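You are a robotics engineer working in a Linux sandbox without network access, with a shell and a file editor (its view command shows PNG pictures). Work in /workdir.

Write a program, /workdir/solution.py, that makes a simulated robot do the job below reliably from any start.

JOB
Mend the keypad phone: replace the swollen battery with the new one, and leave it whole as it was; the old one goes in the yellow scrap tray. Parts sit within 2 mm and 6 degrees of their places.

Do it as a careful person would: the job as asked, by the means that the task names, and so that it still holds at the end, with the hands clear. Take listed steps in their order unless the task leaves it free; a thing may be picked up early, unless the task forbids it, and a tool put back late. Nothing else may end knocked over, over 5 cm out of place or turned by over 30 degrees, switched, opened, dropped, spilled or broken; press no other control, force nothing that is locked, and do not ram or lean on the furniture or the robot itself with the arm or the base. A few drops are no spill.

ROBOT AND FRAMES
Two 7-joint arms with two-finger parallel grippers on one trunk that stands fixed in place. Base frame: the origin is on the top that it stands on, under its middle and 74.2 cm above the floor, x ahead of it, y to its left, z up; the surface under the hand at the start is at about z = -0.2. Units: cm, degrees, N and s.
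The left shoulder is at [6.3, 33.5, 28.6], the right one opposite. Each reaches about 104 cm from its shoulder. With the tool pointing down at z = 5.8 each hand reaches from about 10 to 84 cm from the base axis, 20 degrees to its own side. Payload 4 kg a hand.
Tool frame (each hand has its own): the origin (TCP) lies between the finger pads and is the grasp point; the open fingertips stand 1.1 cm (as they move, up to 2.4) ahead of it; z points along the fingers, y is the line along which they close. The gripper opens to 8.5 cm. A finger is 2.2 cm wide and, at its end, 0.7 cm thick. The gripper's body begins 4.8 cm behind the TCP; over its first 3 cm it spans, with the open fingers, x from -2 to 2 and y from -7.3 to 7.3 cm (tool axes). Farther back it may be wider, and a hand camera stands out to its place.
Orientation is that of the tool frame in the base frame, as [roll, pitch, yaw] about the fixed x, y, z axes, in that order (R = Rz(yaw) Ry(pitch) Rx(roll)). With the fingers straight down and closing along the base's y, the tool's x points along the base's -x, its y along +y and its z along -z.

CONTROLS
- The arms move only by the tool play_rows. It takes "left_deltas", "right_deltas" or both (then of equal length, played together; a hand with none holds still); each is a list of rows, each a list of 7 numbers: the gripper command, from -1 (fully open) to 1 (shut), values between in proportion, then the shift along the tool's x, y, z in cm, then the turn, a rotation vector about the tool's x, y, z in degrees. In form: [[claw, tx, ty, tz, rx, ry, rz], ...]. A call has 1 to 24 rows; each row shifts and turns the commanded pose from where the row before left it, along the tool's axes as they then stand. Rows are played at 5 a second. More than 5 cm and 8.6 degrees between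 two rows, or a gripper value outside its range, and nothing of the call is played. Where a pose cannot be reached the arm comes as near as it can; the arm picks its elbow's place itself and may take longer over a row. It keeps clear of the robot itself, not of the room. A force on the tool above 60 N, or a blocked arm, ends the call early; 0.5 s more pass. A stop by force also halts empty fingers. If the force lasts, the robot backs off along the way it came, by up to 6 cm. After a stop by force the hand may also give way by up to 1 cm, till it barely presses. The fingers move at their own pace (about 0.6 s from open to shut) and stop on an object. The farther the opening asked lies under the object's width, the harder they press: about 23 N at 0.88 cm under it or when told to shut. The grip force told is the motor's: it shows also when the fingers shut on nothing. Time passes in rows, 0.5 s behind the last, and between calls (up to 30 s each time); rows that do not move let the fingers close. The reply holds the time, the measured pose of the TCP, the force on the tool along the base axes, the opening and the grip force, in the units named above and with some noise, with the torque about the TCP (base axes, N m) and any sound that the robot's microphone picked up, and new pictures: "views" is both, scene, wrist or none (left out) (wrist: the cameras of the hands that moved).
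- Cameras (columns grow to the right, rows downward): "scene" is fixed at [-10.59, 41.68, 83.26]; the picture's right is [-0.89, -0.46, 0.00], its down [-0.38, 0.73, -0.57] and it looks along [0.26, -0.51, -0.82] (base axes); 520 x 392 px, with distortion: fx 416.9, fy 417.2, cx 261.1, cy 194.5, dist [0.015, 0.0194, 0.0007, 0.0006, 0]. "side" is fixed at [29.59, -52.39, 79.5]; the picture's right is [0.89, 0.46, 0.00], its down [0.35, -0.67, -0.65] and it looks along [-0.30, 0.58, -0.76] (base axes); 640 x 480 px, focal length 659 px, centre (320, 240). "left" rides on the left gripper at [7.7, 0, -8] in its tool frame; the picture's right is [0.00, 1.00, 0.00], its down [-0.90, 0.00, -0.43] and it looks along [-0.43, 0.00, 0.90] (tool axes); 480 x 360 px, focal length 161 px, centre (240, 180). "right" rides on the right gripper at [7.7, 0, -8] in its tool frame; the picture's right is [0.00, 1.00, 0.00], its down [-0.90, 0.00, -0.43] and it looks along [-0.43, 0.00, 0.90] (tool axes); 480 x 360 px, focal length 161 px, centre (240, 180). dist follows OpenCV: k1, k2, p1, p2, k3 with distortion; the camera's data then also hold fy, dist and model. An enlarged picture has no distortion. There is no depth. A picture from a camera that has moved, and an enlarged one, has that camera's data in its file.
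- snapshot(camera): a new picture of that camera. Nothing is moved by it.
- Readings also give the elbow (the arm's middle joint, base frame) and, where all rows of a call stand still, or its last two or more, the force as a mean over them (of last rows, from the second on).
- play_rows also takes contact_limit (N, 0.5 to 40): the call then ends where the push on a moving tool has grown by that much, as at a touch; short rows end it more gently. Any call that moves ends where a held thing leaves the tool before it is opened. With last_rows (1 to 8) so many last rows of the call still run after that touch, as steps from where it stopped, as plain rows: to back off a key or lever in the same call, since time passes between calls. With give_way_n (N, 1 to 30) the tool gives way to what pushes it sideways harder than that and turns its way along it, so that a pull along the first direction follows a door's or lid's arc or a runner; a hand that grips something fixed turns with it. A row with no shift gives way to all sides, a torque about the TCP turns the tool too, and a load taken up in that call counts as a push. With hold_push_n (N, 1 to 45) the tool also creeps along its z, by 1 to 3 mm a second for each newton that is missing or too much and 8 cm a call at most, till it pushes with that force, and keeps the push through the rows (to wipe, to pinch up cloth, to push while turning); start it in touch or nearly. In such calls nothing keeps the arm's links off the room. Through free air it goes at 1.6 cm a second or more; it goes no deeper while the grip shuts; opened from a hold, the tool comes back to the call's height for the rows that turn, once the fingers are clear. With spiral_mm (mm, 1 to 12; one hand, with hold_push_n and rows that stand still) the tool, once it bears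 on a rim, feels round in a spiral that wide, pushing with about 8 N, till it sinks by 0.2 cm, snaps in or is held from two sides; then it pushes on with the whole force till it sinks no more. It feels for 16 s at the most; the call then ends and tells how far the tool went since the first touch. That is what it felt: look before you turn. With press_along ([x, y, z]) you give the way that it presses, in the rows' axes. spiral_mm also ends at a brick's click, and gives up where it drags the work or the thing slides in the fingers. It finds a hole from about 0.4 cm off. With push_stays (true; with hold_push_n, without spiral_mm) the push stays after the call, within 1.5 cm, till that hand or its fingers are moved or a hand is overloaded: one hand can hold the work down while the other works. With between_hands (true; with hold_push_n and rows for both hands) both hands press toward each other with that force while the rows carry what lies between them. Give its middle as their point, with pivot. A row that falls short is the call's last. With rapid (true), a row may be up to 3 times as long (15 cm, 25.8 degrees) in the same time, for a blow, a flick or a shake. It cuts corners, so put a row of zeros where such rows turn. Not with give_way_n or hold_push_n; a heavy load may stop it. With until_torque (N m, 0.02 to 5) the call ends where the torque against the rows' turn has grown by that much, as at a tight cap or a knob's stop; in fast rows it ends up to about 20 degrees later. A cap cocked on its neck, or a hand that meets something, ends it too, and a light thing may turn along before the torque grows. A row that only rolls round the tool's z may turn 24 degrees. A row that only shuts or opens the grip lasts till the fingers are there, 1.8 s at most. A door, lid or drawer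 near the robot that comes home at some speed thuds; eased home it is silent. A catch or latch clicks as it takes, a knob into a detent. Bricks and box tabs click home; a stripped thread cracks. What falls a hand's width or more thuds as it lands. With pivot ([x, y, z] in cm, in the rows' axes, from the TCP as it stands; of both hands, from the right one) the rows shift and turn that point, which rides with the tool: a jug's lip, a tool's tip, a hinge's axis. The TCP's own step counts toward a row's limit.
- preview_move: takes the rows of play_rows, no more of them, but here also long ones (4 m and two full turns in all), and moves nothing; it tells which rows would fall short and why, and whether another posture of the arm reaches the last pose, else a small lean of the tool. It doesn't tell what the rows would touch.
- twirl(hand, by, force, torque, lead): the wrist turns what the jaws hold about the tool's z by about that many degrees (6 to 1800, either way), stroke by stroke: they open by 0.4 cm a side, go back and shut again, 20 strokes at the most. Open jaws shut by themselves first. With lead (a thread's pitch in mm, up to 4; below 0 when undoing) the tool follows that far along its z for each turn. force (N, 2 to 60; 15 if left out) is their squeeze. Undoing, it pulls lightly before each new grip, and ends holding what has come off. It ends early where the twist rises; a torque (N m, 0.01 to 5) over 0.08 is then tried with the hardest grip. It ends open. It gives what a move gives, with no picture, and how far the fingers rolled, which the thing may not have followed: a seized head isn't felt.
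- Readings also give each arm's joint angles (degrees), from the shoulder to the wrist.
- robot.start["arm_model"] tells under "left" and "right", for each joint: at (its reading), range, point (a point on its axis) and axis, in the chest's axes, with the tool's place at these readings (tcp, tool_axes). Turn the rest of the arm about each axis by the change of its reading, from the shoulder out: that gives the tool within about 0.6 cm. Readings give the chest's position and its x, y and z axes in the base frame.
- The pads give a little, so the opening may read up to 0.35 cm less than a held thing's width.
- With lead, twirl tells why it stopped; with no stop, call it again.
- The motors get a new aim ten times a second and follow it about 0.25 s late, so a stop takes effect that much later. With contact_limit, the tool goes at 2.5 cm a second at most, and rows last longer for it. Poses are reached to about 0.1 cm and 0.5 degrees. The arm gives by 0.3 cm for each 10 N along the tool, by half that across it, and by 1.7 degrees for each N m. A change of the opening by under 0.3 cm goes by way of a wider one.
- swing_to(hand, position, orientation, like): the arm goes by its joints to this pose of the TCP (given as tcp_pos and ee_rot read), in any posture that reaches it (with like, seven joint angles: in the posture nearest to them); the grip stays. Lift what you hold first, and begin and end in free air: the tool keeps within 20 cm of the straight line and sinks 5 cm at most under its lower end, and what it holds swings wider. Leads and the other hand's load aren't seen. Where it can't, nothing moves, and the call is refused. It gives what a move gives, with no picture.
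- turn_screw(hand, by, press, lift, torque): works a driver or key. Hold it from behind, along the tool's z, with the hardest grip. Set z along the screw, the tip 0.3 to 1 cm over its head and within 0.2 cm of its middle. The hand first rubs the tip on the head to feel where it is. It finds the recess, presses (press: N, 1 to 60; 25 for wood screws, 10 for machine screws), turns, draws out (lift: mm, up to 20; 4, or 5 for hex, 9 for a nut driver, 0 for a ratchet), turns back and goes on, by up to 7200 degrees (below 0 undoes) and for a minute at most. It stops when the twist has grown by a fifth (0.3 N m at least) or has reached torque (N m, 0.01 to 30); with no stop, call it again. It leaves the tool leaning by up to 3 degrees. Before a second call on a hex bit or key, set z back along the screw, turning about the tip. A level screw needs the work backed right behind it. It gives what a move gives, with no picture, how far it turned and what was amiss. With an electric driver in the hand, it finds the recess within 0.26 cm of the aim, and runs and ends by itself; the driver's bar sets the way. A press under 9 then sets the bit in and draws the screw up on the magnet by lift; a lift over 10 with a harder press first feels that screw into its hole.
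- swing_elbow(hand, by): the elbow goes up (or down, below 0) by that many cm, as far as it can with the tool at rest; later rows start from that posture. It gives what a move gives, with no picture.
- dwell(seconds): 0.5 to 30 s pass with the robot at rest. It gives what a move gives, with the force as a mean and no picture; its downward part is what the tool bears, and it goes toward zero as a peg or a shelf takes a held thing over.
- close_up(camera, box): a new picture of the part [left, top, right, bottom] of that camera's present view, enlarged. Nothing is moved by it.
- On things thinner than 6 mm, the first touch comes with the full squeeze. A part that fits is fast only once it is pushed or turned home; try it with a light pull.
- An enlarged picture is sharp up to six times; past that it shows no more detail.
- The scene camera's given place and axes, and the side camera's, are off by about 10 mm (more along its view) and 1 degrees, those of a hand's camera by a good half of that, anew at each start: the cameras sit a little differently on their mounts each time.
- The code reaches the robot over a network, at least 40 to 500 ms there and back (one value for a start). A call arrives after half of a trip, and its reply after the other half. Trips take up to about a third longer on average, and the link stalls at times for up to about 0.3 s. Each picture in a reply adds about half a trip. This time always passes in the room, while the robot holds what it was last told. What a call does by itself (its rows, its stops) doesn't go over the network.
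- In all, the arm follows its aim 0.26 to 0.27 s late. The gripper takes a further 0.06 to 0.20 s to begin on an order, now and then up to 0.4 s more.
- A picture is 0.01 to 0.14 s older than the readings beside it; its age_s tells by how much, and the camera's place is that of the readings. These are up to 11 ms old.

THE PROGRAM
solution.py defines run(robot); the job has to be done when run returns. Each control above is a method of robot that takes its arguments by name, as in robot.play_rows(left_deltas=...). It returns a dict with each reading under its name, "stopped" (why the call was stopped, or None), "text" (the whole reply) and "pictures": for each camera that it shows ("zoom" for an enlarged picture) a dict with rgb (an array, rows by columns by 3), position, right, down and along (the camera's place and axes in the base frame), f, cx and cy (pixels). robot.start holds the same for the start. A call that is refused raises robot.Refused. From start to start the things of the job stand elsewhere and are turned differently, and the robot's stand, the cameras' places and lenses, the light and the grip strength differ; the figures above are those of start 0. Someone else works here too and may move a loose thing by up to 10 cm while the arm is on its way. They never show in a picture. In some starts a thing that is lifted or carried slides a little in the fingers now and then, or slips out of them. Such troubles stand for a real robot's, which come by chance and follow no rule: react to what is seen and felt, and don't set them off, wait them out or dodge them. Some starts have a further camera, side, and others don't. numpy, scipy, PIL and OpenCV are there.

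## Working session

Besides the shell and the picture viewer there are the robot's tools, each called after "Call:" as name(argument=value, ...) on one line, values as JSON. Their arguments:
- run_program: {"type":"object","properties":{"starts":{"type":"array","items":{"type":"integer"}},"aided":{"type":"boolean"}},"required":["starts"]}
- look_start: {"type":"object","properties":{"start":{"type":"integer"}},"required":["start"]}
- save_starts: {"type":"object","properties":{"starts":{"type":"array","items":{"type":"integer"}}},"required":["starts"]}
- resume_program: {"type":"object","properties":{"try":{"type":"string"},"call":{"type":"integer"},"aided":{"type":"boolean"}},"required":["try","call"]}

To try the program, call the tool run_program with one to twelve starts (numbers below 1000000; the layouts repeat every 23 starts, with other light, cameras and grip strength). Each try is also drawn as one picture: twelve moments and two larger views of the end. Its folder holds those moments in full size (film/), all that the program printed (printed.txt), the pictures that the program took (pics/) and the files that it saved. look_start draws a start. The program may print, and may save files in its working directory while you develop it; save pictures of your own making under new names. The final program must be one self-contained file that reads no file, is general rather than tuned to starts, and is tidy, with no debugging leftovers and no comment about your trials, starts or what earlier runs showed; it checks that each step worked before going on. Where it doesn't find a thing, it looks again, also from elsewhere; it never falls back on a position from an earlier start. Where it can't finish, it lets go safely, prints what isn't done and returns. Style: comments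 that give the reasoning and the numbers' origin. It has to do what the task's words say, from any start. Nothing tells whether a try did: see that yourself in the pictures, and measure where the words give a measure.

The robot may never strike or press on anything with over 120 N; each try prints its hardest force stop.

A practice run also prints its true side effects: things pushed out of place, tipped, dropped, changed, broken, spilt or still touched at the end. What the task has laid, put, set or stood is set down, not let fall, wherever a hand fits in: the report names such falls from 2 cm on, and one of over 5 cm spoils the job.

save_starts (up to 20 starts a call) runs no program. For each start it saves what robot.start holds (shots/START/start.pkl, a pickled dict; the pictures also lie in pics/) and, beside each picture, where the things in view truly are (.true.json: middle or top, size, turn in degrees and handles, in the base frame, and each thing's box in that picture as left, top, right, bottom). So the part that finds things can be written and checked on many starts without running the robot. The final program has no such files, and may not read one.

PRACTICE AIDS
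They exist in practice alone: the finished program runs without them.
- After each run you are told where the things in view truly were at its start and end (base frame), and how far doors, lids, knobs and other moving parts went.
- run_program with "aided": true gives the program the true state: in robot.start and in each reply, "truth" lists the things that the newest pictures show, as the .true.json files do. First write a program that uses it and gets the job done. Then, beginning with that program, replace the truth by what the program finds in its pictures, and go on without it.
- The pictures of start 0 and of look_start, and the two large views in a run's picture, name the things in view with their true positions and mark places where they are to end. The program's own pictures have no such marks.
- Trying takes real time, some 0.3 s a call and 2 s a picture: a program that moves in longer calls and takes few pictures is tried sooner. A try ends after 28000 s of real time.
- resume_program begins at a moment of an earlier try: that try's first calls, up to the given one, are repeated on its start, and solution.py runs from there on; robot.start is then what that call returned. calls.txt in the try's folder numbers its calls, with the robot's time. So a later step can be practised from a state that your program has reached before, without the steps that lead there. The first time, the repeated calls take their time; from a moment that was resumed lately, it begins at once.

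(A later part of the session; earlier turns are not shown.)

```bash
cd /workdir && cat src/c_arm.py src/d_plan.py
```

```text
# ---------------------------------------------------------------- moving
# A stance is a tool pose as [x, y, z, roll, pitch, yaw] with the yaw not wrapped, so that
# blending two stances turns the wrist the way that stays within its range.

UPPER_ARM, FOREARM, WRIST_TO_TCP = 42.1, 31.4, 31.0
APPROACH = 6.0    # from this far back the camera sees a thing whole between the open fingers


def stance_axes(stances):
    return Rotation.from_euler('xyz', np.asarray(stances)[..., 3:], degrees=True).as_matrix()


def backed(stance, distance=APPROACH):
    """The stance drawn back along the fingers."""
    return stance - np.r_[distance * stance_axes(stance)[:, 2], 0, 0, 0]


def raised(stance, height):
    return stance + np.r_[height * UP, 0, 0, 0]


def blend(stances, step=1.5, turn=8.0):
    """The way through the stances, in steps of at most so many cm and degrees."""
    way = [stances[0]]
    for a, b in zip(stances, stances[1:]):
        count = np.ceil(max(np.linalg.norm(b[:3] - a[:3]) / step, abs(b[3:] - a[3:]).sum() / turn))
        way.extend(np.linspace(a, b, int(count) + 1)[1:])
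    return np.array(way)


class Link:
    """The robot with its newest readings and the sounds heard since they were last cleared."""

    def __init__(self, robot):
        self.robot, self.readings, self.heard = robot, robot.start, ''

    def call(self, control, **arguments):
        try:
            reply = getattr(self.robot, control)(**arguments)
        except self.robot.Refused as refusal:
            raise Setback(f'{control} was refused: {refusal}') from refusal
        if 'left_tcp_pos' in reply:
            self.readings = reply
        self.heard += ' '.join(line for line in reply['text'].splitlines() if 'heard' in line)
        return reply


class Arm:
    def __init__(self, link, name):
        self.link, self.name = link, name
        self.side = 1 if name == 'left' else -1
        self.shoulder = np.array([6.0, 33.0 * self.side, 28.6])
        self.opening = 8.5
        self.held = None      # the kind between the fingers
        self.grip = None      # the tool's pose in that thing's frame
        self.lens = link.readings['pictures'][name]
        self.camera_in_tool = np.linalg.inv(self.tool) @ camera_pose(self.lens)
        self.mount, self.calibrated = np.eye(4), False

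    def reading(self, name):
        return np.array(self.link.readings[f'{self.name}_{name}'], float)

    @property
    def tool(self):
        return pose_of(*self.reading('tcp_pos'), *self.reading('ee_rot'))

    @property
    def held_pose(self):
        return self.tool @ np.linalg.inv(self.grip)

    @property
    def stance(self):
        return self.stance_for(self.tool, self.reading('joint angles')[6])

    def azimuth(self, wrist):
        return np.degrees(np.arctan2(wrist[..., 1] - self.shoulder[1], wrist[..., 0] - self.shoulder[0]))

    def stance_for(self, tool, last_joint=15.0):
        """The stance of a tool pose, with the last joint within half a turn of last_joint. With the
        elbow up, that joint stands at the angle between azimuth and yaw."""
        roll, pitch, yaw = Rotation.from_matrix(tool[:3, :3]).as_euler('xyz', degrees=True)
        middle = self.azimuth(apply(tool, -WRIST_TO_TCP * UP)) - self.side * last_joint
        return np.r_[tool[:3, 3], roll % 360, pitch, middle + wrap(yaw - middle)]

    def postures(self, stances):
        """Joint angles with the elbow straight up."""
        axes = stance_axes(stances)
        wrist = stances[:, :3] - WRIST_TO_TCP * axes[:, :, 2]
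        span = np.linalg.norm(wrist - self.shoulder, axis=1)
        inner = np.arccos(np.clip((UPPER_ARM ** 2 + span ** 2 - FOREARM ** 2) / (2 * UPPER_ARM * span), -1, 1))
        bend = np.arccos(np.clip((span ** 2 - UPPER_ARM ** 2 - FOREARM ** 2) / (2 * UPPER_ARM * FOREARM), -1, 1))
        slope = np.arccos((wrist[:, 2] - self.shoulder[2]) / span) - inner
        azimuth = np.radians(self.azimuth(wrist))
        # The forearm's axes: its z runs along it, its y along the elbow's hinge.
        forearm = Rotation.from_euler('ZY', np.column_stack([azimuth, slope + bend])).as_matrix()
        roll, pitch, spin = Rotation.from_matrix(forearm.transpose(0, 2, 1) @ axes).as_euler('ZYZ', degrees=True).T
        twist = stances[:, 5] - np.degrees(azimuth)
        twist += wrap(180 - spin - twist)
        return np.column_stack([-self.side * np.degrees(azimuth), np.degrees(slope), 0 * span, np.degrees(bend),
                                self.side * roll, pitch, -self.side * twist])

    def joint_room(self, stances):
        """Degrees left to the nearest limit. The elbow bends to 145, and the wrist should not go
        straight. Past 150 on the last joint the arm swings its elbow out instead, which clears
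        the wall behind the bench for some 30 degrees more."""
        angles = self.postures(stances)[:, [3, 5, 6]]
        return min((angles - [20, 7, -150]).min(), ([144.5, 110, 183] - angles).min())

    def swing(self, stance):
        """By the joints to a stance in free air; this also brings the arm into its elbow-up posture."""
        posture = self.postures(stance[None])[0]
        self.link.call('swing_to', hand=self.name, position=stance[:3].tolist(),
                       orientation=wrap(stance[3:]).tolist(), like=posture.tolist())
        if abs(self.reading('joint angles') - posture).max() > 15:
            raise Setback(f'the {self.name} arm did not come into its posture')

    def play(self, steps, **options):
        """Plays the steps; True if they ended at a touch."""
        rows = [[1 - self.opening / 4.25, *map(float, step)] for step in steps]
        for first in range(0, len(rows), 24):
            stopped = self.link.call('play_rows', **{f'{self.name}_deltas': rows[first:first + 24]}, **options)['stopped']
            if self.held and not self.grips(self.held):
                kind, self.held = self.held, None
                raise Dropped(kind, self.held_pose)
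            if stopped and not options:
                raise Setback(f'the {self.name} arm was stopped: {stopped}')
            if stopped:
                return True
        return False

    def follow(self, stances, step=3.0, **options):
        """Goes through the stances by step cm a row; True if that ended at a touch."""
        poses = [pose_of(*stance) for stance in blend([self.stance, *stances], step)]
        changes = [np.linalg.inv(a) @ b for a, b in zip(poses, poses[1:])]
        steps = [[*change[:3, 3], *Rotation.from_matrix(change[:3, :3]).as_rotvec(degrees=True)] for change in changes]
        touched = self.play(steps, **options)
        if not touched and np.linalg.norm(self.stance[:3] - stances[-1][:3]) > 1.5:
            raise Setback(f'the {self.name} arm fell short of its aim')
        return touched

    def settle(self, stance, tolerance=0.07):
        """The joints stick by about 0.1 cm; damped corrections work that off."""
        for _ in range(6):
            error = stance - self.stance
            if abs(error[:3]).max() < tolerance and abs(error[3:]).max() < 0.6:
                return
            self.follow([self.stance + error * (1 if abs(error[:3]).max() > 0.3 else 0.7)], step=0.5)

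    def lower(self, stance, force=4.0):
        """Feels straight down to the stance and up to 0.4 cm past it, steering out sideways drift
        as it goes. Returns how far over the stance it touched; -inf if it touched nothing."""
        unloaded = self.reading('force')[2]
        for _ in range(25):
            height = self.stance[2] - stance[2]
            if height < -0.4:
                break
            aim = self.stance + 0.7 * (stance - self.stance)
            aim[2] = self.stance[2] - max(0.3, height - 0.9)
            if self.follow([aim], step=0.12, contact_limit=force) or self.reading('force')[2] - unloaded > force:
                return self.stance[2] - stance[2]
        return -np.inf

    def nudge(self, shift):
        """A small slow shift along the base axes. Against something firm, 0.1 cm makes about 3 N."""
        count = int(np.ceil(np.linalg.norm(shift) / 0.1))
        self.play([[*np.array(shift) @ self.tool[:3, :3] / count, 0, 0, 0]] * count)

    def hold_down(self, force):
        """From a touch, bears straight down with about that force. Returns how far it aims below."""
        depth = 0.0
        while depth < 1.5 and (missing := force - self.reading('force')[2]) > 3:
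            self.nudge(-missing / 40 * UP)
            depth += missing / 40
        return depth

    def open(self, gap):
        self.held = None
        if abs(gap - self.opening) > 0.05:
            self.opening = gap
            self.play([[0] * 6])

    def close_on(self, kind, grip):
        """Asking for 1 cm under the width gives the full squeeze."""
        self.opening = kind.size[1] - 1.0
        self.play([[0] * 6] * 2)
        if not self.grips(kind):
            raise Setback(f"the fingers closed to {self.reading('finger_gap')} cm, not on the {kind.name}")
        self.held, self.grip = kind, grip

    def grips(self, kind):
        return abs(self.reading('finger_gap') - kind.size[1]) < 0.45 and self.reading('finger_force') > 5

    def look(self, kind=None, pose=None, margin=2.5):
        """The whole view, or a close-up of a thing at that pose; None if that is out of the view."""
        height, width = self.lens['rgb'].shape[:2]
        middle, half = np.array([width, height]) / 2, width / 2
        if kind is not None:
            corners = apply(pose, box_corners(kind.box[0] - [margin, margin, 0], kind.box[1] + [margin, margin, 0]))
            local = apply(np.linalg.inv(self.tool @ self.camera_in_tool @ self.mount), corners)
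            pixels = self.lens['f'] * local[:, :2] / np.maximum(local[:, 2:], 1) + [self.lens['cx'], self.lens['cy']]
            middle = (pixels.min(axis=0) + pixels.max(axis=0)) / 2
            half = np.clip((np.ptp(pixels, axis=0) * [1, width / height]).max() / 2, width / 12, width / 2)
        halves = np.array([half, half * height / width])
        middle = np.clip(middle, halves, [width, height] - halves)
        box = [int(round(edge)) for edge in (*(middle - halves), *(middle + halves))]
        picture = self.link.call('close_up', camera=self.name, box=box)['pictures']['zoom']
        return View(picture, self.tool, self.reading('finger_gap'), self.mount)


# ---------------------------------------------------------------- planning

# The robot's own trunk: the plate that juts out over the mat and the mast on it, then the
# pedestal and the arms' feet as (x, y, radius, top).
TRUNK_BOXES = [((-11, -2.8, 6.8), (8.3, 2.8, 9.8)), ((-11, -2.2, 9), (2.2, 2.2, 70))]
TRUNK_COLUMNS = [(0, 0, 5.4, 8), (6, 33, 4.8, 36), (6, -33, 4.8, 36)]
ROOMY, TIGHT = 0.7, 0.15    # clearances that a plan should have, and must have


@functools.cache
def hand_points(gap):
    """Points on the hand's surface, closer together on its small parts."""
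    points = []
    for low, high in sum(hand_boxes(gap), []):
        spacing = 0.8 if np.subtract(high, low).max() < 4 else 1.8
        grid = np.array(list(itertools.product(*[np.linspace(a, b, int((b - a) / spacing) + 2) for a, b in zip(low, high)])))
        points.append(grid[box_distance(grid, low, high) > -1e-6])
    return np.vstack(points)


def carried(stances, points):
    """Points of the tool frame at each of the stances."""
    return np.einsum('nij,mj->nmi', stance_axes(stances), points) + stances[:, None, :3]


def grip_pose(kind, shift, lean, turn=0, tips=None):
    """The tool in the thing's frame, gripping across it. The lower corner of the 2.2 cm wide
    fingertips comes to the height tips."""
    height = (kind.tips if tips is None else tips) + 1.1 * abs(np.sin(np.radians(lean)))
    return pose_of(shift, 0, height, 180, lean, turn) @ pose_of(z=-finger_reach(kind.size[1]))


def touch_pose(shift, height, lean, turn):
    """The tool in a thing's frame when the lower edge of its nearly closed fingertips rests on the thing."""
    return pose_of(shift, 0, height, 180, lean, turn) @ pose_of(-1.1 * np.sign(lean), 0, -finger_reach(0))


def open_gap(kind):
    return kind.size[1] + 1.1


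# Taking the cover off. The right hand grips its far half with the tips just over the seam, which
# is 0.9 cm up. The left leans in from beyond the lens and sets its tips on the phone's top between
# lens and seam; that leaves over 1 cm between the hands.
PULL_GRIP = grip_pose(PHONE, 3.0, 0, tips=1.1)
HOLDER = touch_pose(-3.3, PHONE.size[2], 33, 180)
HOLDER_GAP, DRAG_GAP = 2.6, 1.0


@dataclass
class Move:
    arm: Arm
    grip: np.ndarray
    goal: np.ndarray


class Bench:
    """What lies where, and which moves have room."""

    def __init__(self, mat):
        self.mat = mat
        self.lies = {}
        self.tried = []    # the stances of the grips tried since one last held

    def beneath(self, pose):
        """The things that a part at this pose lies in or on."""
        return [kind for kind, there in self.lies.items()
                if box_distance(apply(np.linalg.inv(there), pose[:3, 3])[:2], kind.box[0][:2], kind.box[1][:2]) < 0]

    def distance(self, kind, points, level=False):
        local = apply(np.linalg.inv(self.lies[kind]), points)
        outside = box_distance(local[..., :2], kind.box[0][:2], kind.box[1][:2])
        if level:
            return outside
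        if kind is TRAY:
            outside = abs(outside + 0.3) - 0.3
        over = local[..., 2] - kind.size[2]
        return np.hypot(np.maximum(outside, 0), np.maximum(over, 0)) + np.minimum(np.maximum(outside, over), 0)

    def fixed_distance(self, points):
        """Distance from the trunk and from the leaflet, which leans back by 35 degrees from behind
        the mat. Both are known to about 0.4 cm."""
        x, y, z = np.moveaxis(points, -1, 0)
        distances = [box_distance(points, *box).min() for box in TRUNK_BOXES]
        distances += [np.maximum(np.hypot(x - a, y - b) - radius, z - top).min() for a, b, radius, top in TRUNK_COLUMNS]
        return min(*distances, (0.82 * (self.mat[2] + 0.8 - x) + 0.57 * z).min()) - 0.4

    def room(self, arm, stances, gap, but=()):
        """The hand's least clearance on the way through the stances; 4 degrees left in a joint
        count as 1 cm."""
        way = blend(stances, 2.0, 15.0)
        joints = arm.joint_room(way) / 4
        if joints < -1:
            return joints
        points = carried(way, hand_points(round(float(gap), 1))).reshape(-1, 3)
        low = points[points[:, 2] < points[:, 2].min() + 5]
        other_hand = box_distance(points * [1, -arm.side, 1], PARK[:3] - [7, 8, 2], PARK[:3] + [11, 8, 40]).min()
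        # The parked arm's upper arm stands upright; it and this wrist are each about 10 cm thick.
        other_arm = np.linalg.norm(carried(way, [-WRIST_TO_TCP * UP])[:, 0, :2] - arm.shoulder[:2] * [1, -1], axis=1).min() - 10
        return min(joints, self.fixed_distance(points), other_hand, other_arm,
                   *[self.distance(kind, low).min() for kind in self.lies if kind not in but])

    def room_to_grip(self, arm, kind, pose, grip):
        stance = arm.stance_for(pose @ grip)
        if sum((abs(stance - tried) < [1, 1, 1, 6, 6, 6]).all() for tried in self.tried) >= 2:
            return -1.0
        supports = [other for other in self.beneath(pose) if other is not TRAY]    # its walls do count
        return self.room(arm, [backed(stance), stance], open_gap(kind), [kind, *supports])

    def gaps(self, kind, pose):
        """How far the thing would lie from trunk and leaflet, and from each of the other things."""
        spots = apply(pose, kind.footprint())
        return np.array([self.fixed_distance(spots),
                         *[self.distance(other, spots, level=True).min() for other in self.lies if other is not kind]])

    def is_free(self, kind, pose, margin):
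        """Whether the thing could lie flat on the mat there with that margin to the other things."""
        if box_distance(apply(pose, kind.footprint())[:, :2], self.mat[:2], self.mat[2:]).max() > 0:
            return False
        fixed, *loose = self.gaps(kind, pose)
        return fixed > -0.4 and min(loose, default=np.inf) > margin

    def free_places(self, kind, near, margin, turns):
        """Free places on the mat, nearest first; 20 degrees of turn count as 1 cm."""
        xs, ys = np.arange(self.mat[0], self.mat[2], 1.0), np.arange(self.mat[1], self.mat[3], 1.0)
        places = sorted(itertools.product(xs, ys, turns),
                        key=lambda p: np.hypot(p[0] - near[0, 3], p[1] - near[1, 3]) + abs(p[2]) / 20)
        for x, y, turn in places:
            if all(self.distance(other, np.array([x, y, 0]), level=True) > margin + kind.size[1] / 2
                   for other in self.lies if other is not kind):
                pose = pose_of(x, y, yaw=heading(near) + turn)
                if self.is_free(kind, pose, margin):
                    yield pose

    def route(self, arm, kind, grip, start, end):
        """A carry from one stance to above another, and the hand's room on it. It stays just 0.6 cm
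        over whatever is below, so that a part would not fall far."""
        underside = apply(np.linalg.inv(grip), kind.footprint(margin=1.5))
        bends = [np.r_[x, y, (start + end)[2:] / 2] for x in (17, 19.5, 14) for y in np.linspace(start[1], end[1], 3)]
        routes = []
        for stances in [[start, end]] + [[start, bend, end] for bend in bends]:
            way = blend(stances, 1.0)
            points = carried(way, underside)
            below = np.zeros(len(way))
            for other, there in self.lies.items():
                if other is not kind:
                    over = self.distance(other, points, level=True).min(axis=1) < 0.3
                    below = np.maximum(below, over * (there[2, 3] + other.size[2]))
            lowest = carried(way, apply(np.linalg.inv(grip), kind.footprint()))[..., 2].min(axis=1)
            below[0] = max(below[0], lowest[0])
            along = np.r_[0, np.cumsum(np.linalg.norm(np.diff(way[:, :2], axis=0), axis=1))]
            height = (below - abs(along - along[:, None])).max(axis=1) + 0.6
            way[:, 2] += height - lowest
            routes.append((along[-1] + 3 * height.max(), way))
        return self.roomiest(arm, [way for _, way in sorted(routes, key=lambda route: route[0])], ROOMY,
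                             kind.size[1], self.lies)

    def roomiest(self, arm, ways, wanted, gap, but=()):
        """The first of the ways with the room wanted, or as much as at its ends, else the one with
        most. Returns it and its room."""
        rooms = []
        for way in ways:
            rooms.append(self.room(arm, way, gap, but))
            if rooms[-1] > min(wanted, self.room(arm, way[:1], gap, but), self.room(arm, way[-1:], gap, but)) - 0.05:
                return way, rooms[-1]
        return ways[np.argmax(rooms)], max(rooms)

    def can_carry(self, arm, kind, grip, start, goal, wanted):
        return (self.room_to_grip(arm, kind, goal, grip) > wanted
                and self.route(arm, kind, grip, start, arm.stance_for(goal @ grip))[1] > TIGHT)

    def plan(self, kind, goals, arms):
        """The first grip and goal for which a hand has room at both ends and between, or None."""
        pose = self.lies[kind]
        for wanted, (shift, lean), arm, turn in itertools.product((ROOMY, TIGHT), kind.grips, arms, (0, 180)):
            grip = grip_pose(kind, shift, lean, turn)
            if self.room_to_grip(arm, kind, pose, grip) > wanted:
                for goal in goals:
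                    if self.can_carry(arm, kind, grip, arm.stance_for(pose @ grip), goal, wanted):
                        return Move(arm, grip, goal)
        return None

    def spare_place(self, arm):
        """The nearest free place for what the arm holds where it can also take it up again, or None."""
        kind, again = arm.held, grip_pose(arm.held, 0, 0, heading(arm.grip))
        for wanted in (ROOMY, TIGHT):
            for place in self.free_places(kind, arm.held_pose, 1.5, range(-180, 180, 30)):
                if (self.room_to_grip(arm, kind, place, again) > wanted
                        and self.can_carry(arm, kind, arm.grip, arm.stance, place, wanted)):
                    return place
        return None

    def plan_drag(self, kind, arms):
        """How fingertips set on top of a thing can draw it to a place where the fingers fit round
        it, without bringing it up against anything on the way; or None."""
        pose = pose_of(*self.lies[kind][:3, 3], yaw=heading(self.lies[kind]))
        least = np.minimum(self.gaps(kind, pose), 0.5) - 0.3

        def helps(goal):
            return (2.5 < apart(goal, pose)[0] < 12
                    and all((self.gaps(kind, between) > least).all() for between in np.linspace(pose, goal, 12))
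                    and any(self.room_to_grip(arm, kind, goal, grip_pose(kind, 0, 0, turn)) > 2 * ROOMY
                            for arm in arms for turn in (0, 180)))
        quarter = kind.size[0] / 4
        for goal in itertools.islice(filter(helps, self.free_places(kind, pose, 2.0, [0])), 0, 12, 3):
            for shift, lean, arm, turn in itertools.product((0, quarter, -quarter), (0, 20, -20, 35, -35), arms,
                                                            range(0, 360, 30)):
                touch = touch_pose(shift, kind.size[2], lean, turn)
                start, end = arm.stance_for(pose @ touch), arm.stance_for(goal @ touch)
                if self.room(arm, [backed(start), start, end, backed(end)], DRAG_GAP, self.beneath(pose)) > 2 * TIGHT:
                    return Move(arm, touch, goal)
        return None

    def free_way(self, arm, goal):
        """A way for the empty hand: straight if that is clear, else higher and by the mat's middle."""
        start = arm.stance
        ways = [[start, goal]]
        for rise, ahead in itertools.product((0, 5, 10), (False, True)):
            vias = [raised(end, max(start[2], goal[2]) + rise - end[2]) for end in (start, goal)]
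            if ahead:
                vias = [np.r_[max(via[0], 17), via[1:]] for via in vias]
            ways += [[start, *vias, goal], [start, vias[0], np.r_[18, sum(vias)[1:] / 2], vias[1], goal]]
        way, room = self.roomiest(arm, ways, 1.5, arm.opening)
        if room < min(0, self.room(arm, [start], arm.opening)) - 0.1:
            raise Setback(f'there is no free way for the {arm.name} hand')
        return way[1:]
```

```bash
cd /workdir && cat src/e_job.py src/z_debug.py
```

```text
# ---------------------------------------------------------------- the job

# Stances of the left hand; those of the right are their mirror images.
PARK = np.array([28, 35, 27, 180, 0, 0.0])    # beside the mat, its camera turned away
LOOKOUTS = np.array([[17, 2, 26, 180, 0, -180], [19, -12, 20, 180, 0, -180],
                     [19, 13, 20, 180, 0, -180], [20, 6, 20, 180, 0, -100.0]])
# Where the phone suits both hands: the right wrist's range, the left elbow's, the trunk's plate
# and the leaflet hem it in from four sides. The others are for when something lies in the way.
WORK_PLACES = [pose_of(16.6 + x, -4.8 + y, yaw=-115 + turn)
               for turn in (0, -4) for y in (0, -1, 1, 2) for x in (0, 0.6, -0.6)]
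TRIES = 6


def mirrored(stance, arm):
    return stance * [1, arm.side, 1, 1, 1, arm.side]


class Job:
    def __init__(self, robot):
        self.link = Link(robot)
        self.left, self.right = Arm(self.link, 'left'), Arm(self.link, 'right')
        self.arm = None       # the arm over the mat; the other one is parked
        self.bench = None
        self.phone = PHONE    # or OPEN_PHONE
        self.home = None      # where the phone was picked up from
        self.mended = False

    # ------------------------------------------------------------ looking

    def travel(self, stance):
        self.arm.follow(self.bench.free_way(self.arm, stance))

    def call_in(self, arm):
        """Makes this the working arm."""
        if self.arm is not arm:
            self.park()
            arm.open(8.5)
            arm.swing(mirrored(LOOKOUTS[0], arm))
            self.arm = arm
        if self.bench is None:
            self.bench = Bench(find_mat(arm.look()))
        if not arm.calibrated:
            self.calibrate()

    def park(self):
        if self.arm is not None:
            self.travel(np.r_[20, self.arm.side * 2, 22, 180, 0, np.clip(self.arm.stance[5], -180, 180)])
            self.arm.swing(mirrored(PARK, self.arm))
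            self.arm = None

    def calibrate(self):
        """Five views of the phone, shifted and turned against each other, fix the camera's mounting
        to about 0.05 cm. They agree only if the phone lay still all along."""
        arm, kind = self.arm, self.phone
        for _ in range(4):
            x, y = self.find(kind)[:2, 3]
            views, poses = [], []
            for stance in [LOOKOUTS[0]] + [np.r_[x_at, np.clip(arm.side * y + shift, -20, 14), 14, 180, 0, yaw]
                                           for x_at, shift, yaw in ((20, -9, -180), (20, 9, -180),
                                                                    (np.clip(x + 2, 16, 20), 10, -80),
                                                                    (np.clip(x + 2, 16, 20), 1, -60))]:
                self.travel(mirrored(stance, arm))
                views.append(arm.look(kind, self.bench.lies[kind], margin=3))
                poses.append(recognise(kind, self.bench.lies[kind], views[-1]))
                if poses[-1] is None:
                    break
            else:
                mount, pose, misfit = calibrate(kind, views, poses)
                if misfit < 0.1:
                    arm.mount, arm.calibrated, self.bench.lies[kind] = mount, True, pose
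                    return
        raise Setback(f'the {arm.name} camera could not be calibrated')

    def see(self, kind, guess):
        """Looks for the thing near the guess without moving; notes and returns its pose, or None."""
        view = self.arm.look(kind, guess)
        if self.arm.held:
            view.hide(self.arm.held, self.arm.held_pose)
        pose = recognise(kind, guess, view)
        if pose is None:
            return None
        # A view tells a distance to about 2 per cent; what the thing rests on tells it exactly.
        floor = max([other.floor for other in self.bench.beneath(pose) if other is not kind], default=0)
        if abs(pose[2, 3] - floor) < 0.02 * np.linalg.norm(pose[:3, 3] - view.camera[:3, 3]) and tilt(pose) < 1:
            pose = fit(kind, pose_of(*pose[:2, 3], floor, yaw=heading(pose)), [view], LYING)[0]
        self.bench.lies[kind] = pose
        return pose

    def search(self, kind):
        """Looks for the thing all over the mat and its border without moving."""
        last = self.bench.lies.get(kind, pose_of())
        area = np.add(self.bench.mat, (-3, -5, 2, 5))
        for guess in self.arm.look().search(kind, np.clip(last[2, 3], 0, 1) + kind.size[2], area, count=4):
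            if apart(guess, last)[1] > 90:
                guess = guess @ pose_of(yaw=180)
            if (pose := self.see(kind, guess)) is not None:
                return pose
        return None

    def find(self, kind):
        """Looks where the thing was last seen, then everywhere from one lookout after another."""
        if kind in self.bench.lies and (pose := self.see(kind, self.bench.lies[kind])) is not None:
            return pose
        for lookout in LOOKOUTS:
            self.travel(mirrored(lookout, self.arm))
            if (pose := self.search(kind)) is not None:
                return pose
        if kind is self.phone and kind in self.bench.lies and not self.mended:
            # It may be open after all, or the cover may have come to lie on it again.
            self.note_phone(OPEN_PHONE if kind is PHONE else PHONE)
        raise Setback(f'the {kind.name} is not to be seen')

    def note_phone(self, kind):
        self.phone, self.bench.lies[kind] = kind, self.bench.lies.pop(self.phone)
        self.bench.lies.pop(COVER, None)

    def survey(self, *kinds):
        self.travel(mirrored(LOOKOUTS[0], self.arm))
        for kind in kinds:
            self.find(kind)

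    # ------------------------------------------------------------ handling

    def grasp(self, kind, arm, grip):
        """Looks at the thing from just above and grips it; False if it is not where it was seen before."""
        expected = self.bench.lies[kind]
        stance = arm.stance_for(expected @ grip)
        self.bench.tried.append(stance)
        self.call_in(arm)
        arm.open(open_gap(kind))
        self.travel(backed(stance))
        pose = self.find(kind)
        shift, turn = apart(pose, expected)
        if shift > 0.6 or turn > 4 or abs(arm.stance - backed(stance))[:3].max() > 1:
            return False
        stance = arm.stance_for(pose @ grip, arm.reading('joint angles')[6])
        clear = backed(stance, kind.size[2] + 0.6)
        if arm.follow([backed(stance, APPROACH - 1), clear], step=0.5, contact_limit=6):
            raise Setback(f'the fingers met something over the {kind.name}')
        arm.settle(clear, 0.12)
        if not arm.follow([stance], step=0.15, contact_limit=4):
            arm.settle(stance, 0.1)
        elif arm.stance[2] - stance[2] > 0.3:
            raise Setback(f'the fingers met something beside the {kind.name}')
        else:
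            arm.nudge(0.15 * UP)
        arm.close_on(kind, np.linalg.inv(pose) @ arm.tool)
        self.bench.tried.clear()
        return True

    def drag(self, kind):
        """Draws a thing out of a tight spot; the pads hold on it better than the mat does."""
        move = self.bench.plan_drag(kind, [self.left, self.right])
        if move is None:
            raise Setback(f'no hand has room to move the {kind.name}')
        arm, pose = move.arm, self.bench.lies[kind]
        start = arm.stance_for(pose_of(*pose[:3, 3], yaw=heading(pose)) @ move.grip)
        self.call_in(arm)
        arm.open(DRAG_GAP)
        self.travel(backed(start))
        if arm.follow([raised(start, 1.2)], step=0.5, contact_limit=4) or arm.lower(start, force=3) > -np.inf:
            shift = np.r_[(move.goal - pose)[:2, 3], 0, 0, 0, 0]
            arm.follow([arm.stance + shift], step=0.3, hold_push_n=5, press_along=(-UP @ arm.tool[:3, :3]).tolist())
            self.bench.lies[kind] = move.goal
        arm.follow([backed(arm.stance)], step=1.0)
        self.survey(kind)

    def take(self, kind, goals, arms):
        """Grips the thing so that it can be brought to one of the goals(), and returns that one."""
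        for _ in range(6):
            move = self.bench.plan(kind, goals(), arms)
            if move is None:
                self.drag(kind)
            elif self.grasp(kind, move.arm, move.grip):
                return move.goal
        raise Setback(f'the {kind.name} could not be taken up')

    def carry(self, goal):
        """Brings the held thing to just above the goal; returns the stance that sets it down."""
        arm = self.arm
        end = arm.stance_for(goal @ arm.grip)
        way, room = self.bench.route(arm, arm.held, arm.grip, arm.stance, end)
        if room < -0.2:
            raise Setback(f'there is no free way for the {arm.held.name}')
        arm.follow(way[:1], step=0.4)
        arm.follow(way, step=1.5)
        return end

    def release(self):
        arm, kind = self.arm, self.arm.held
        self.bench.lies[kind] = arm.held_pose
        arm.open(kind.size[1] + 0.9)
        arm.follow([backed(arm.stance, 1.5), backed(arm.stance)], step=1.0)

    def set_down(self, stance):
        """The slack allows for a thing that has slid or tipped in the fingers."""
        height = self.arm.lower(stance)
        if not -0.5 < height < 1.0:
            raise Setback(f'the {self.arm.held.name} did not come down on a flat place')
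        self.release()

    def lay_aside(self):
        place = self.bench.spare_place(self.arm)
        if place is None:
            raise Setback(f'there is no free place for the {self.arm.held.name}')
        self.set_down(self.carry(place))

    def let_go(self):
        """After a setback: lays down what is held, on a free place if it can, and lifts the hand clear."""
        arm = self.arm
        if arm.held:
            try:
                self.lay_aside()
            except Setback:
                if not arm.held:
                    raise
                arm.lower(raised(arm.stance, -arm.held_pose[2, 3]))
                self.release()
        elif arm.stance[2] < 8:
            arm.open(max(arm.opening, min(arm.reading('finger_gap') + 1.9, 8.5)))
            arm.follow([backed(arm.stance)], step=1.0)

    def persist(self, step):
        """Runs a step, and after a setback runs it again from a new look."""
        for attempt in range(TRIES):
            try:
                if attempt and self.arm is not None:
                    self.let_go()
                    self.survey()
                    for kind, pose in list(self.bench.lies.items()):
                        if kind is not STAND:
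                            self.see(kind, pose)
                return step()
            except Dropped as drop:
                print(drop)
                self.bench.lies[drop.kind] = pose_of(*drop.pose[:2, 3], yaw=heading(drop.pose))
            except Setback as setback:
                print(setback)
        raise GiveUp(f'{TRIES} attempts failed')

    # ------------------------------------------------------------ the phone's place

    def suits(self, pose, wanted, but=()):
        """Whether the hands have room for all the work on a phone at this pose."""
        bench, left, right = self.bench, self.left, self.right
        parts = [self.phone, *but]
        holder = left.stance_for(pose @ HOLDER)
        needs = [(right, COVER, pose @ COVER_SEAT @ grip_pose(COVER, 0, 0)), (right, PHONE, pose @ PULL_GRIP),
                 (left, NEW_BATTERY, pose @ BAY @ grip_pose(NEW_BATTERY, 0, 0))]
        for arm, kind, tool in needs:
            stance = arm.stance_for(tool)
            if bench.room(arm, [backed(stance), stance], open_gap(kind), parts) < wanted:
                return False
        return self.phone is OPEN_PHONE or bench.room(left, [*self.holder_way(holder), holder], HOLDER_GAP, parts) > wanted

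    def move_phone(self, goals):
        if not goals:
            raise Setback('there is no free place for the phone')
        goal = self.take(self.phone, lambda: goals, [self.left, self.right])
        if self.home is None:
            self.home = self.bench.lies[self.phone]
        self.set_down(self.carry(goal))
        self.find(self.phone)

    def present_phone(self, but=()):
        """Brings the phone to a place that suits the hands, unless it lies at one."""
        if not self.suits(self.bench.lies[self.phone], TIGHT, but):
            free = [place for place in WORK_PLACES if self.bench.is_free(self.phone, place, 1.0)]
            roomy = itertools.islice((place for place in free if self.suits(place, ROOMY)), 2)
            self.move_phone(list(roomy) or [place for place in free if self.suits(place, 2 * TIGHT)])

    # ------------------------------------------------------------ the steps

    def look_round(self):
        for arm in (self.right, self.left):
            if arm is not self.arm:
                arm.swing(mirrored(PARK, arm))
        self.call_in(self.left)
        self.survey(PHONE, TRAY, NEW_BATTERY)
        self.bench.mat = find_mat(self.arm.look())
        battery = self.bench.lies[NEW_BATTERY]
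        if battery[2, 3] > STAND.floor / 2:
            self.bench.lies[STAND] = pose_of(*battery[:2, 3], yaw=heading(battery))

    @staticmethod
    def holder_way(holder):
        """The left hand comes in from high beyond the lens, so that it never nears the right."""
        near = raised(backed(holder, 2.5), 1.0)
        return [raised(backed(holder, 6), 10) + [0, 10, 0, 0, 0, 0], raised(backed(holder, 6), 2), near]

    def pull_cover(self):
        """Grips the cover, holds the body down with the other hand and pulls till the catch gives."""
        left, right, bench = self.left, self.right, self.bench
        self.present_phone()
        self.call_in(right)
        self.survey(PHONE, TRAY)
        if not (self.suits(bench.lies[PHONE], TIGHT) and self.grasp(PHONE, right, PULL_GRIP)):
            raise Setback('the phone no longer lies at the work place')
        phone = bench.lies[PHONE]
        holder = left.stance_for(phone @ HOLDER)
        way = self.holder_way(holder)
        left.open(HOLDER_GAP)
        left.swing(way[0])
        try:
            if left.follow([*way[1:], raised(holder, 0.8)], step=0.8, contact_limit=10):
                raise Setback('the left hand met something on its way in')
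            if abs(left.lower(holder, force=3)) > 0.4:
                raise Setback("the left hand did not find the phone's top")
            # The catch gives at about 6 N. The pull has the longer lever, so the phone would tip
            # under a light hold. Once the cover is free, the right hand feels next to nothing.
            for force in (20, 27, 34):
                depth = left.hold_down(force)
                right.nudge(0.5 * UP)
                pull = -right.reading('force')[2]
                left.nudge(depth * UP)
                if pull < 2.5:
                    break
                right.nudge(-0.5 * UP)
            else:
                raise Setback('the cover did not come off')
            self.note_phone(OPEN_PHONE)
            right.held, right.grip = COVER, np.linalg.inv(COVER_SEAT) @ right.grip
        finally:
            left.follow([raised(backed(left.stance, 1.0), 0.3), *way[::-1]], step=1.5)
            left.swing(mirrored(PARK, left))

    def take_cover_off(self):
        if self.phone is PHONE:
            self.pull_cover()
            self.lay_aside()
            self.find(COVER)

    def is_scrapped(self):
        """Whichever way it lies, the battery turns a tenth or more of the tray's floor grey."""
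        self.survey(TRAY)
        tray = self.bench.lies[TRAY]
        return self.arm.look(TRAY, tray).share('grey', tray, patch((-5.2, 5.2), (-4, 4), 1.0, 25)) > 0.05

    def scrap_old_battery(self):
        bench = self.bench

        def places():
            tray, turn = bench.lies[TRAY], heading(bench.lies[OLD_BATTERY])
            return [pose_of(*apply(tray, [x, y, 0])[:2], TRAY.floor, yaw=turn + change)
                    for x, y in ((0, 0), (1.5, 0), (-1.5, 0), (0, 1), (0, -1))
                    for change in (-30, 0, -60, 30, -90, 60, 90, -120, 120)]
        self.take_cover_off()
        self.call_in(self.right)
        if not self.is_scrapped():
            if OLD_BATTERY not in bench.lies:
                bench.lies[OLD_BATTERY] = self.find(OPEN_PHONE) @ BAY
            self.find(OLD_BATTERY)
            place, tray = self.take(OLD_BATTERY, places, [self.right, self.left]), bench.lies[TRAY]
            stance = self.carry(place)
            if self.see(TRAY, tray) is None or apart(bench.lies[TRAY], tray)[0] > 1:
                raise Setback('the tray is not where it was')
            self.set_down(stance)
            if not self.is_scrapped():
                raise Setback('the swollen battery is not in the tray')
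        bench.lies.pop(OLD_BATTERY, None)

    def fetch(self, kind, seat, arms):
        """Takes up a part for the open phone."""
        self.take_cover_off()
        self.call_in(arms[0])
        self.survey(OPEN_PHONE, kind)
        self.present_phone(but=[kind])
        self.take(kind, lambda: [self.bench.lies[OPEN_PHONE] @ seat], arms)

    def line_up(self, seat):
        """Holds the part over its seat in the phone and returns the stance that seats it. How it
        sits in the fingers is seen 2.5 cm short of there, where no red lies behind its edges."""
        arm, kind, bench = self.arm, self.arm.held, self.bench
        self.carry(bench.lies[OPEN_PHONE] @ seat @ pose_of(2.5))
        view = arm.look(kind, arm.held_pose, margin=1.5)
        part, match = fit(HELD_BATTERY if kind is NEW_BATTERY else kind, arm.held_pose, [view], GRIPPED, reach=1.0)
        if match < 0.6:
            raise Setback(f'the {kind.name} is not clearly seen in the fingers')
        arm.grip = np.linalg.inv(part) @ arm.tool
        self.carry(bench.lies[OPEN_PHONE] @ seat)
        view = arm.look(OPEN_PHONE, bench.lies[OPEN_PHONE], margin=1.5)
        view.hide(kind, arm.held_pose)
        phone, match = fit(OPEN_PHONE, bench.lies[OPEN_PHONE], [view], LYING, reach=0.6)
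        if match < 0.5:
            raise Setback('the phone is not where it was')
        bench.lies[OPEN_PHONE] = phone
        return arm.stance_for(phone @ seat @ arm.grip)

    def press_home(self, stance):
        """Lowers the part and presses it with some 10 N, which lets the chamfers draw it in.
        Returns how far it stands proud: on the rim that is 0.35 cm or more."""
        if self.arm.lower(stance) < -0.45:
            raise Setback('there is no seat under the part')
        self.arm.nudge(-0.35 * UP)
        return self.arm.stance[2] - stance[2]

    def insert_new_battery(self):
        self.fetch(NEW_BATTERY, BAY, [self.left, self.right])
        if not any(self.press_home(self.line_up(BAY @ pose_of(along))) < 0.18 for along in (0, 0.12, -0.12)):
            raise Setback('the new battery stays on the rim of the bay')
        self.arm.nudge(0.25 * UP)
        self.release()
        seat = self.find(OPEN_PHONE) @ BAY
        shift, turn = apart(self.find(NEW_BATTERY), seat)
        if shift > 0.3 or turn > 4 or tilt(self.bench.lies[NEW_BATTERY]) > 6:
            raise Setback('the new battery does not lie in the bay')
        del self.bench.lies[NEW_BATTERY]

    def phone_hangs_on(self):
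        """Lifts the cover a little. If the catch has taken, the whole phone's outline comes along;
        the cover alone gives two thirds of it."""
        self.arm.nudge(1.6 * UP)
        pose = self.arm.held_pose @ np.linalg.inv(COVER_SEAT)
        return fit(PHONE, pose, [self.arm.look(PHONE, pose, margin=1.5)], (0.2, 0.2, 0.1, 1, 1, 1), reach=0.4)[1] > 0.82

    def put_cover_on(self):
        if self.mended:
            return
        self.fetch(COVER, COVER_SEAT, [self.right, self.left])
        arm = self.arm
        # Short of its seat the cover rides on the rim; beyond it, it sinks and can be slid home.
        for along in (0.05, 0.15, 0.25):
            stance = self.line_up(COVER_SEAT @ pose_of(along))
            self.link.heard = ''
            if self.press_home(stance) > 0.2 and 'snap' not in self.link.heard:
                continue
            if 'snap' not in self.link.heard:
                arm.nudge(0.25 * UP - 0.4 * self.bench.lies[OPEN_PHONE][:3, 0])
                arm.nudge(-0.25 * UP)
            down = arm.stance
            if self.phone_hangs_on():
                self.mended = True
                self.note_phone(PHONE)
                arm.held, arm.grip = PHONE, COVER_SEAT @ arm.grip
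                return self.set_down(down)
        raise Setback('the cover does not click')

    def put_phone_back(self):
        self.survey(PHONE, TRAY)
        if self.home is not None:
            self.move_phone([self.home])
            if apart(self.bench.lies[PHONE], self.home)[0] > 1.5:
                raise Setback('the phone is not back at its place')


def run(robot):
    job = Job(robot)
    steps = [('find the things', job.look_round),
             ('take the cover off', job.take_cover_off),
             ('put the swollen battery in the tray', job.scrap_old_battery),
             ('put the new battery in', job.insert_new_battery),
             ('put the cover on', job.put_cover_on),
             ('put the phone back', job.put_phone_back),
             ('clear the hands away', job.park)]
    for index, (name, step) in enumerate(steps):
        try:
            job.persist(step)
        except GiveUp as why:
            print(f'Giving up ({why}). Not done:', '; '.join(name for name, _ in steps[index:]))
            try:
                if job.arm is not None:
                    job.let_go()
                    job.park()
            except Setback as setback:
                print(setback)
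            return
        print('done:', name)


# ================= development logging only =================
import pickle, time as _time, traceback, sys
np.set_printoptions(precision=2, suppress=True, linewidth=200)
_LOG = open('log.txt', 'w'); _SHOTS = []; _T = {}
def log(*a):
    print(*a, file=_LOG, flush=True)
def _p(pose):
    return 'None' if pose is None else '(%.2f %.2f %.2f | %.1f %.1f %.1f)' % (*pose[:3, 3], *Rotation.from_matrix(pose[:3, :3]).as_euler('xyz', degrees=True))
_NAMES = {'phone': 'red keypad phone', 'open phone': 'red keypad phone', 'cover': 'battery cover', 'scrap tray': 'yellow scrap tray'}
def _truth(kind):
    t = _T.get('truth', {}).get(_NAMES.get(kind.name, kind.name))
    return '' if t is None else 'TRUE (%.1f %.1f %.1f | tilt %s yaw %s)' % (*t['centre'][:2], t['foot_top_z'][0], t['tilt'], t['yaw'])
_call = Link.call
def call(self, control, **k):
    r = _call(self, control, **k); _T['n'] = _T.get('n', 0) + 1
    if 'truth' in r and r.get('pictures'): _T['truth'] = {t['name']: t for t in r['truth']}
    if control == 'close_up': _T['pic'] = r['pictures']['zoom']; return r
    h = k.get('hand') or ('left' if 'left_deltas' in k else 'right')
    extra = [l for l in r['text'].split('\n') if not l.startswith(('time', 'left_', 'right_', 'chest', 'left joints', 'right joints', 'stops so', 'stopped in'))]
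    log('  %d %.0fs %s %s' % (_T['n'], r['time'], h[0], control[:5]), *r[h + '_tcp_pos'], '|', *r[h + '_ee_rot'], '|F', r[h + '_force'][2], '|g', r[h + '_finger_gap'], r[h + '_finger_force'], '|J', *[int(v) for v in r[h + '_joint angles']], '|ex', int(r[h + '_elbow'][0]),
        (r['stopped'] or '').replace('the force on the tool changed by as much as was asked', 'touch').split('; the comm')[0][:150], *extra)
    _T['ex'] = max(_T.get('ex', 0), r[h + '_elbow'][0])
    return r
Link.call = call
_look = Arm.look
def look(self, kind=None, pose=None, **k):
    v = _look(self, kind, pose, **k)
    pic = dict(_T['pic']); pic['rgb'] = cv2.imencode('.png', pic['rgb'])[1]
    _SHOTS.append(dict(pic=pic, tool=v.tool, gap=v.gap, mount=self.mount, arm=self.name, kind=kind and kind.name, pose=pose, held=self.held and self.held.name, grip=self.grip, truth=_T.get('truth'), call=_T['n'], fits=[]))
    log('  %d LOOK #%d' % (_T['n'], len(_SHOTS) - 1), kind and kind.name)
    return v
Arm.look = look
_recognise = recognise
def recognise(kind, guess, view):
    _T['quiet'] = True; pose = _recognise(kind, guess, view); _T['quiet'] = False
    log('    SEE', kind.name, _p(pose), _truth(kind), '' if pose is None else 'match %.2f signs %s' % (_fit(kind, pose, [view], (1e-3,) * 6, .2)[1], np.array([view.share(c, pose, s) for c, s, _, _ in kind.signs])))
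    _SHOTS[-1]['fits'].append((kind.name, pose))
    return pose
_fit = fit
def fit(kind, guess, views, spread, reach=0.8):
    pose, match = _fit(kind, guess, views, spread, reach)
    if not _T.get('quiet'):
        log('    FIT', kind.name, _p(pose), 'from', _p(guess), _truth(kind), 'match %.2f' % match, 'shows %.2f' % views[0].shows(kind, pose)); _SHOTS[-1]['fits'].append((kind.name, pose))
    return pose, match
_calibrate = calibrate
def calibrate(kind, views, poses):
    m, p, mis = _calibrate(kind, views, poses); log('    CAL', _p(m), _p(p), _truth(kind), 'misfit %.3f' % mis); return m, p, mis
def _wrap(cls, name, show=lambda r: r):
    f = getattr(cls, name)
    def g(self, *a, **k):
        t = _time.process_time(); r = f(self, *a, **k); log('   ', name.upper(), show(r), '%.1fs' % (_time.process_time() - t)); return r
    setattr(cls, name, g)
_wrap(Bench, 'plan', lambda m: m and (m.arm.name, _p(m.grip), _p(m.goal)))
_wrap(Bench, 'plan_drag', lambda m: m and (m.arm.name, _p(m.grip), _p(m.goal))); _wrap(Bench, 'spare_place', _p); _wrap(Job, 'is_scrapped')
_wrap(Arm, 'lower'); _wrap(Arm, 'hold_down'); _wrap(Job, 'press_home'); _wrap(Job, 'phone_hangs_on')
_print = print
def print(*a, **k):
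    if 'file' in k: return _print(*a, **k)
    log('##', *a)
    if not str(a[0]).startswith('done'): _print(_T.get('n'), *a)
_run = run
def run(robot):
    t = _time.process_time()
    try: _run(robot)
    except Exception: _print(traceback.format_exc()[-700:]); log(traceback.format_exc())
    _print('cpu %.0f looks %d elbow %.0f' % (_time.process_time() - t, len(_SHOTS), _T['ex']))
    pickle.dump(_SHOTS, open('shots.pkl', 'wb'))
```

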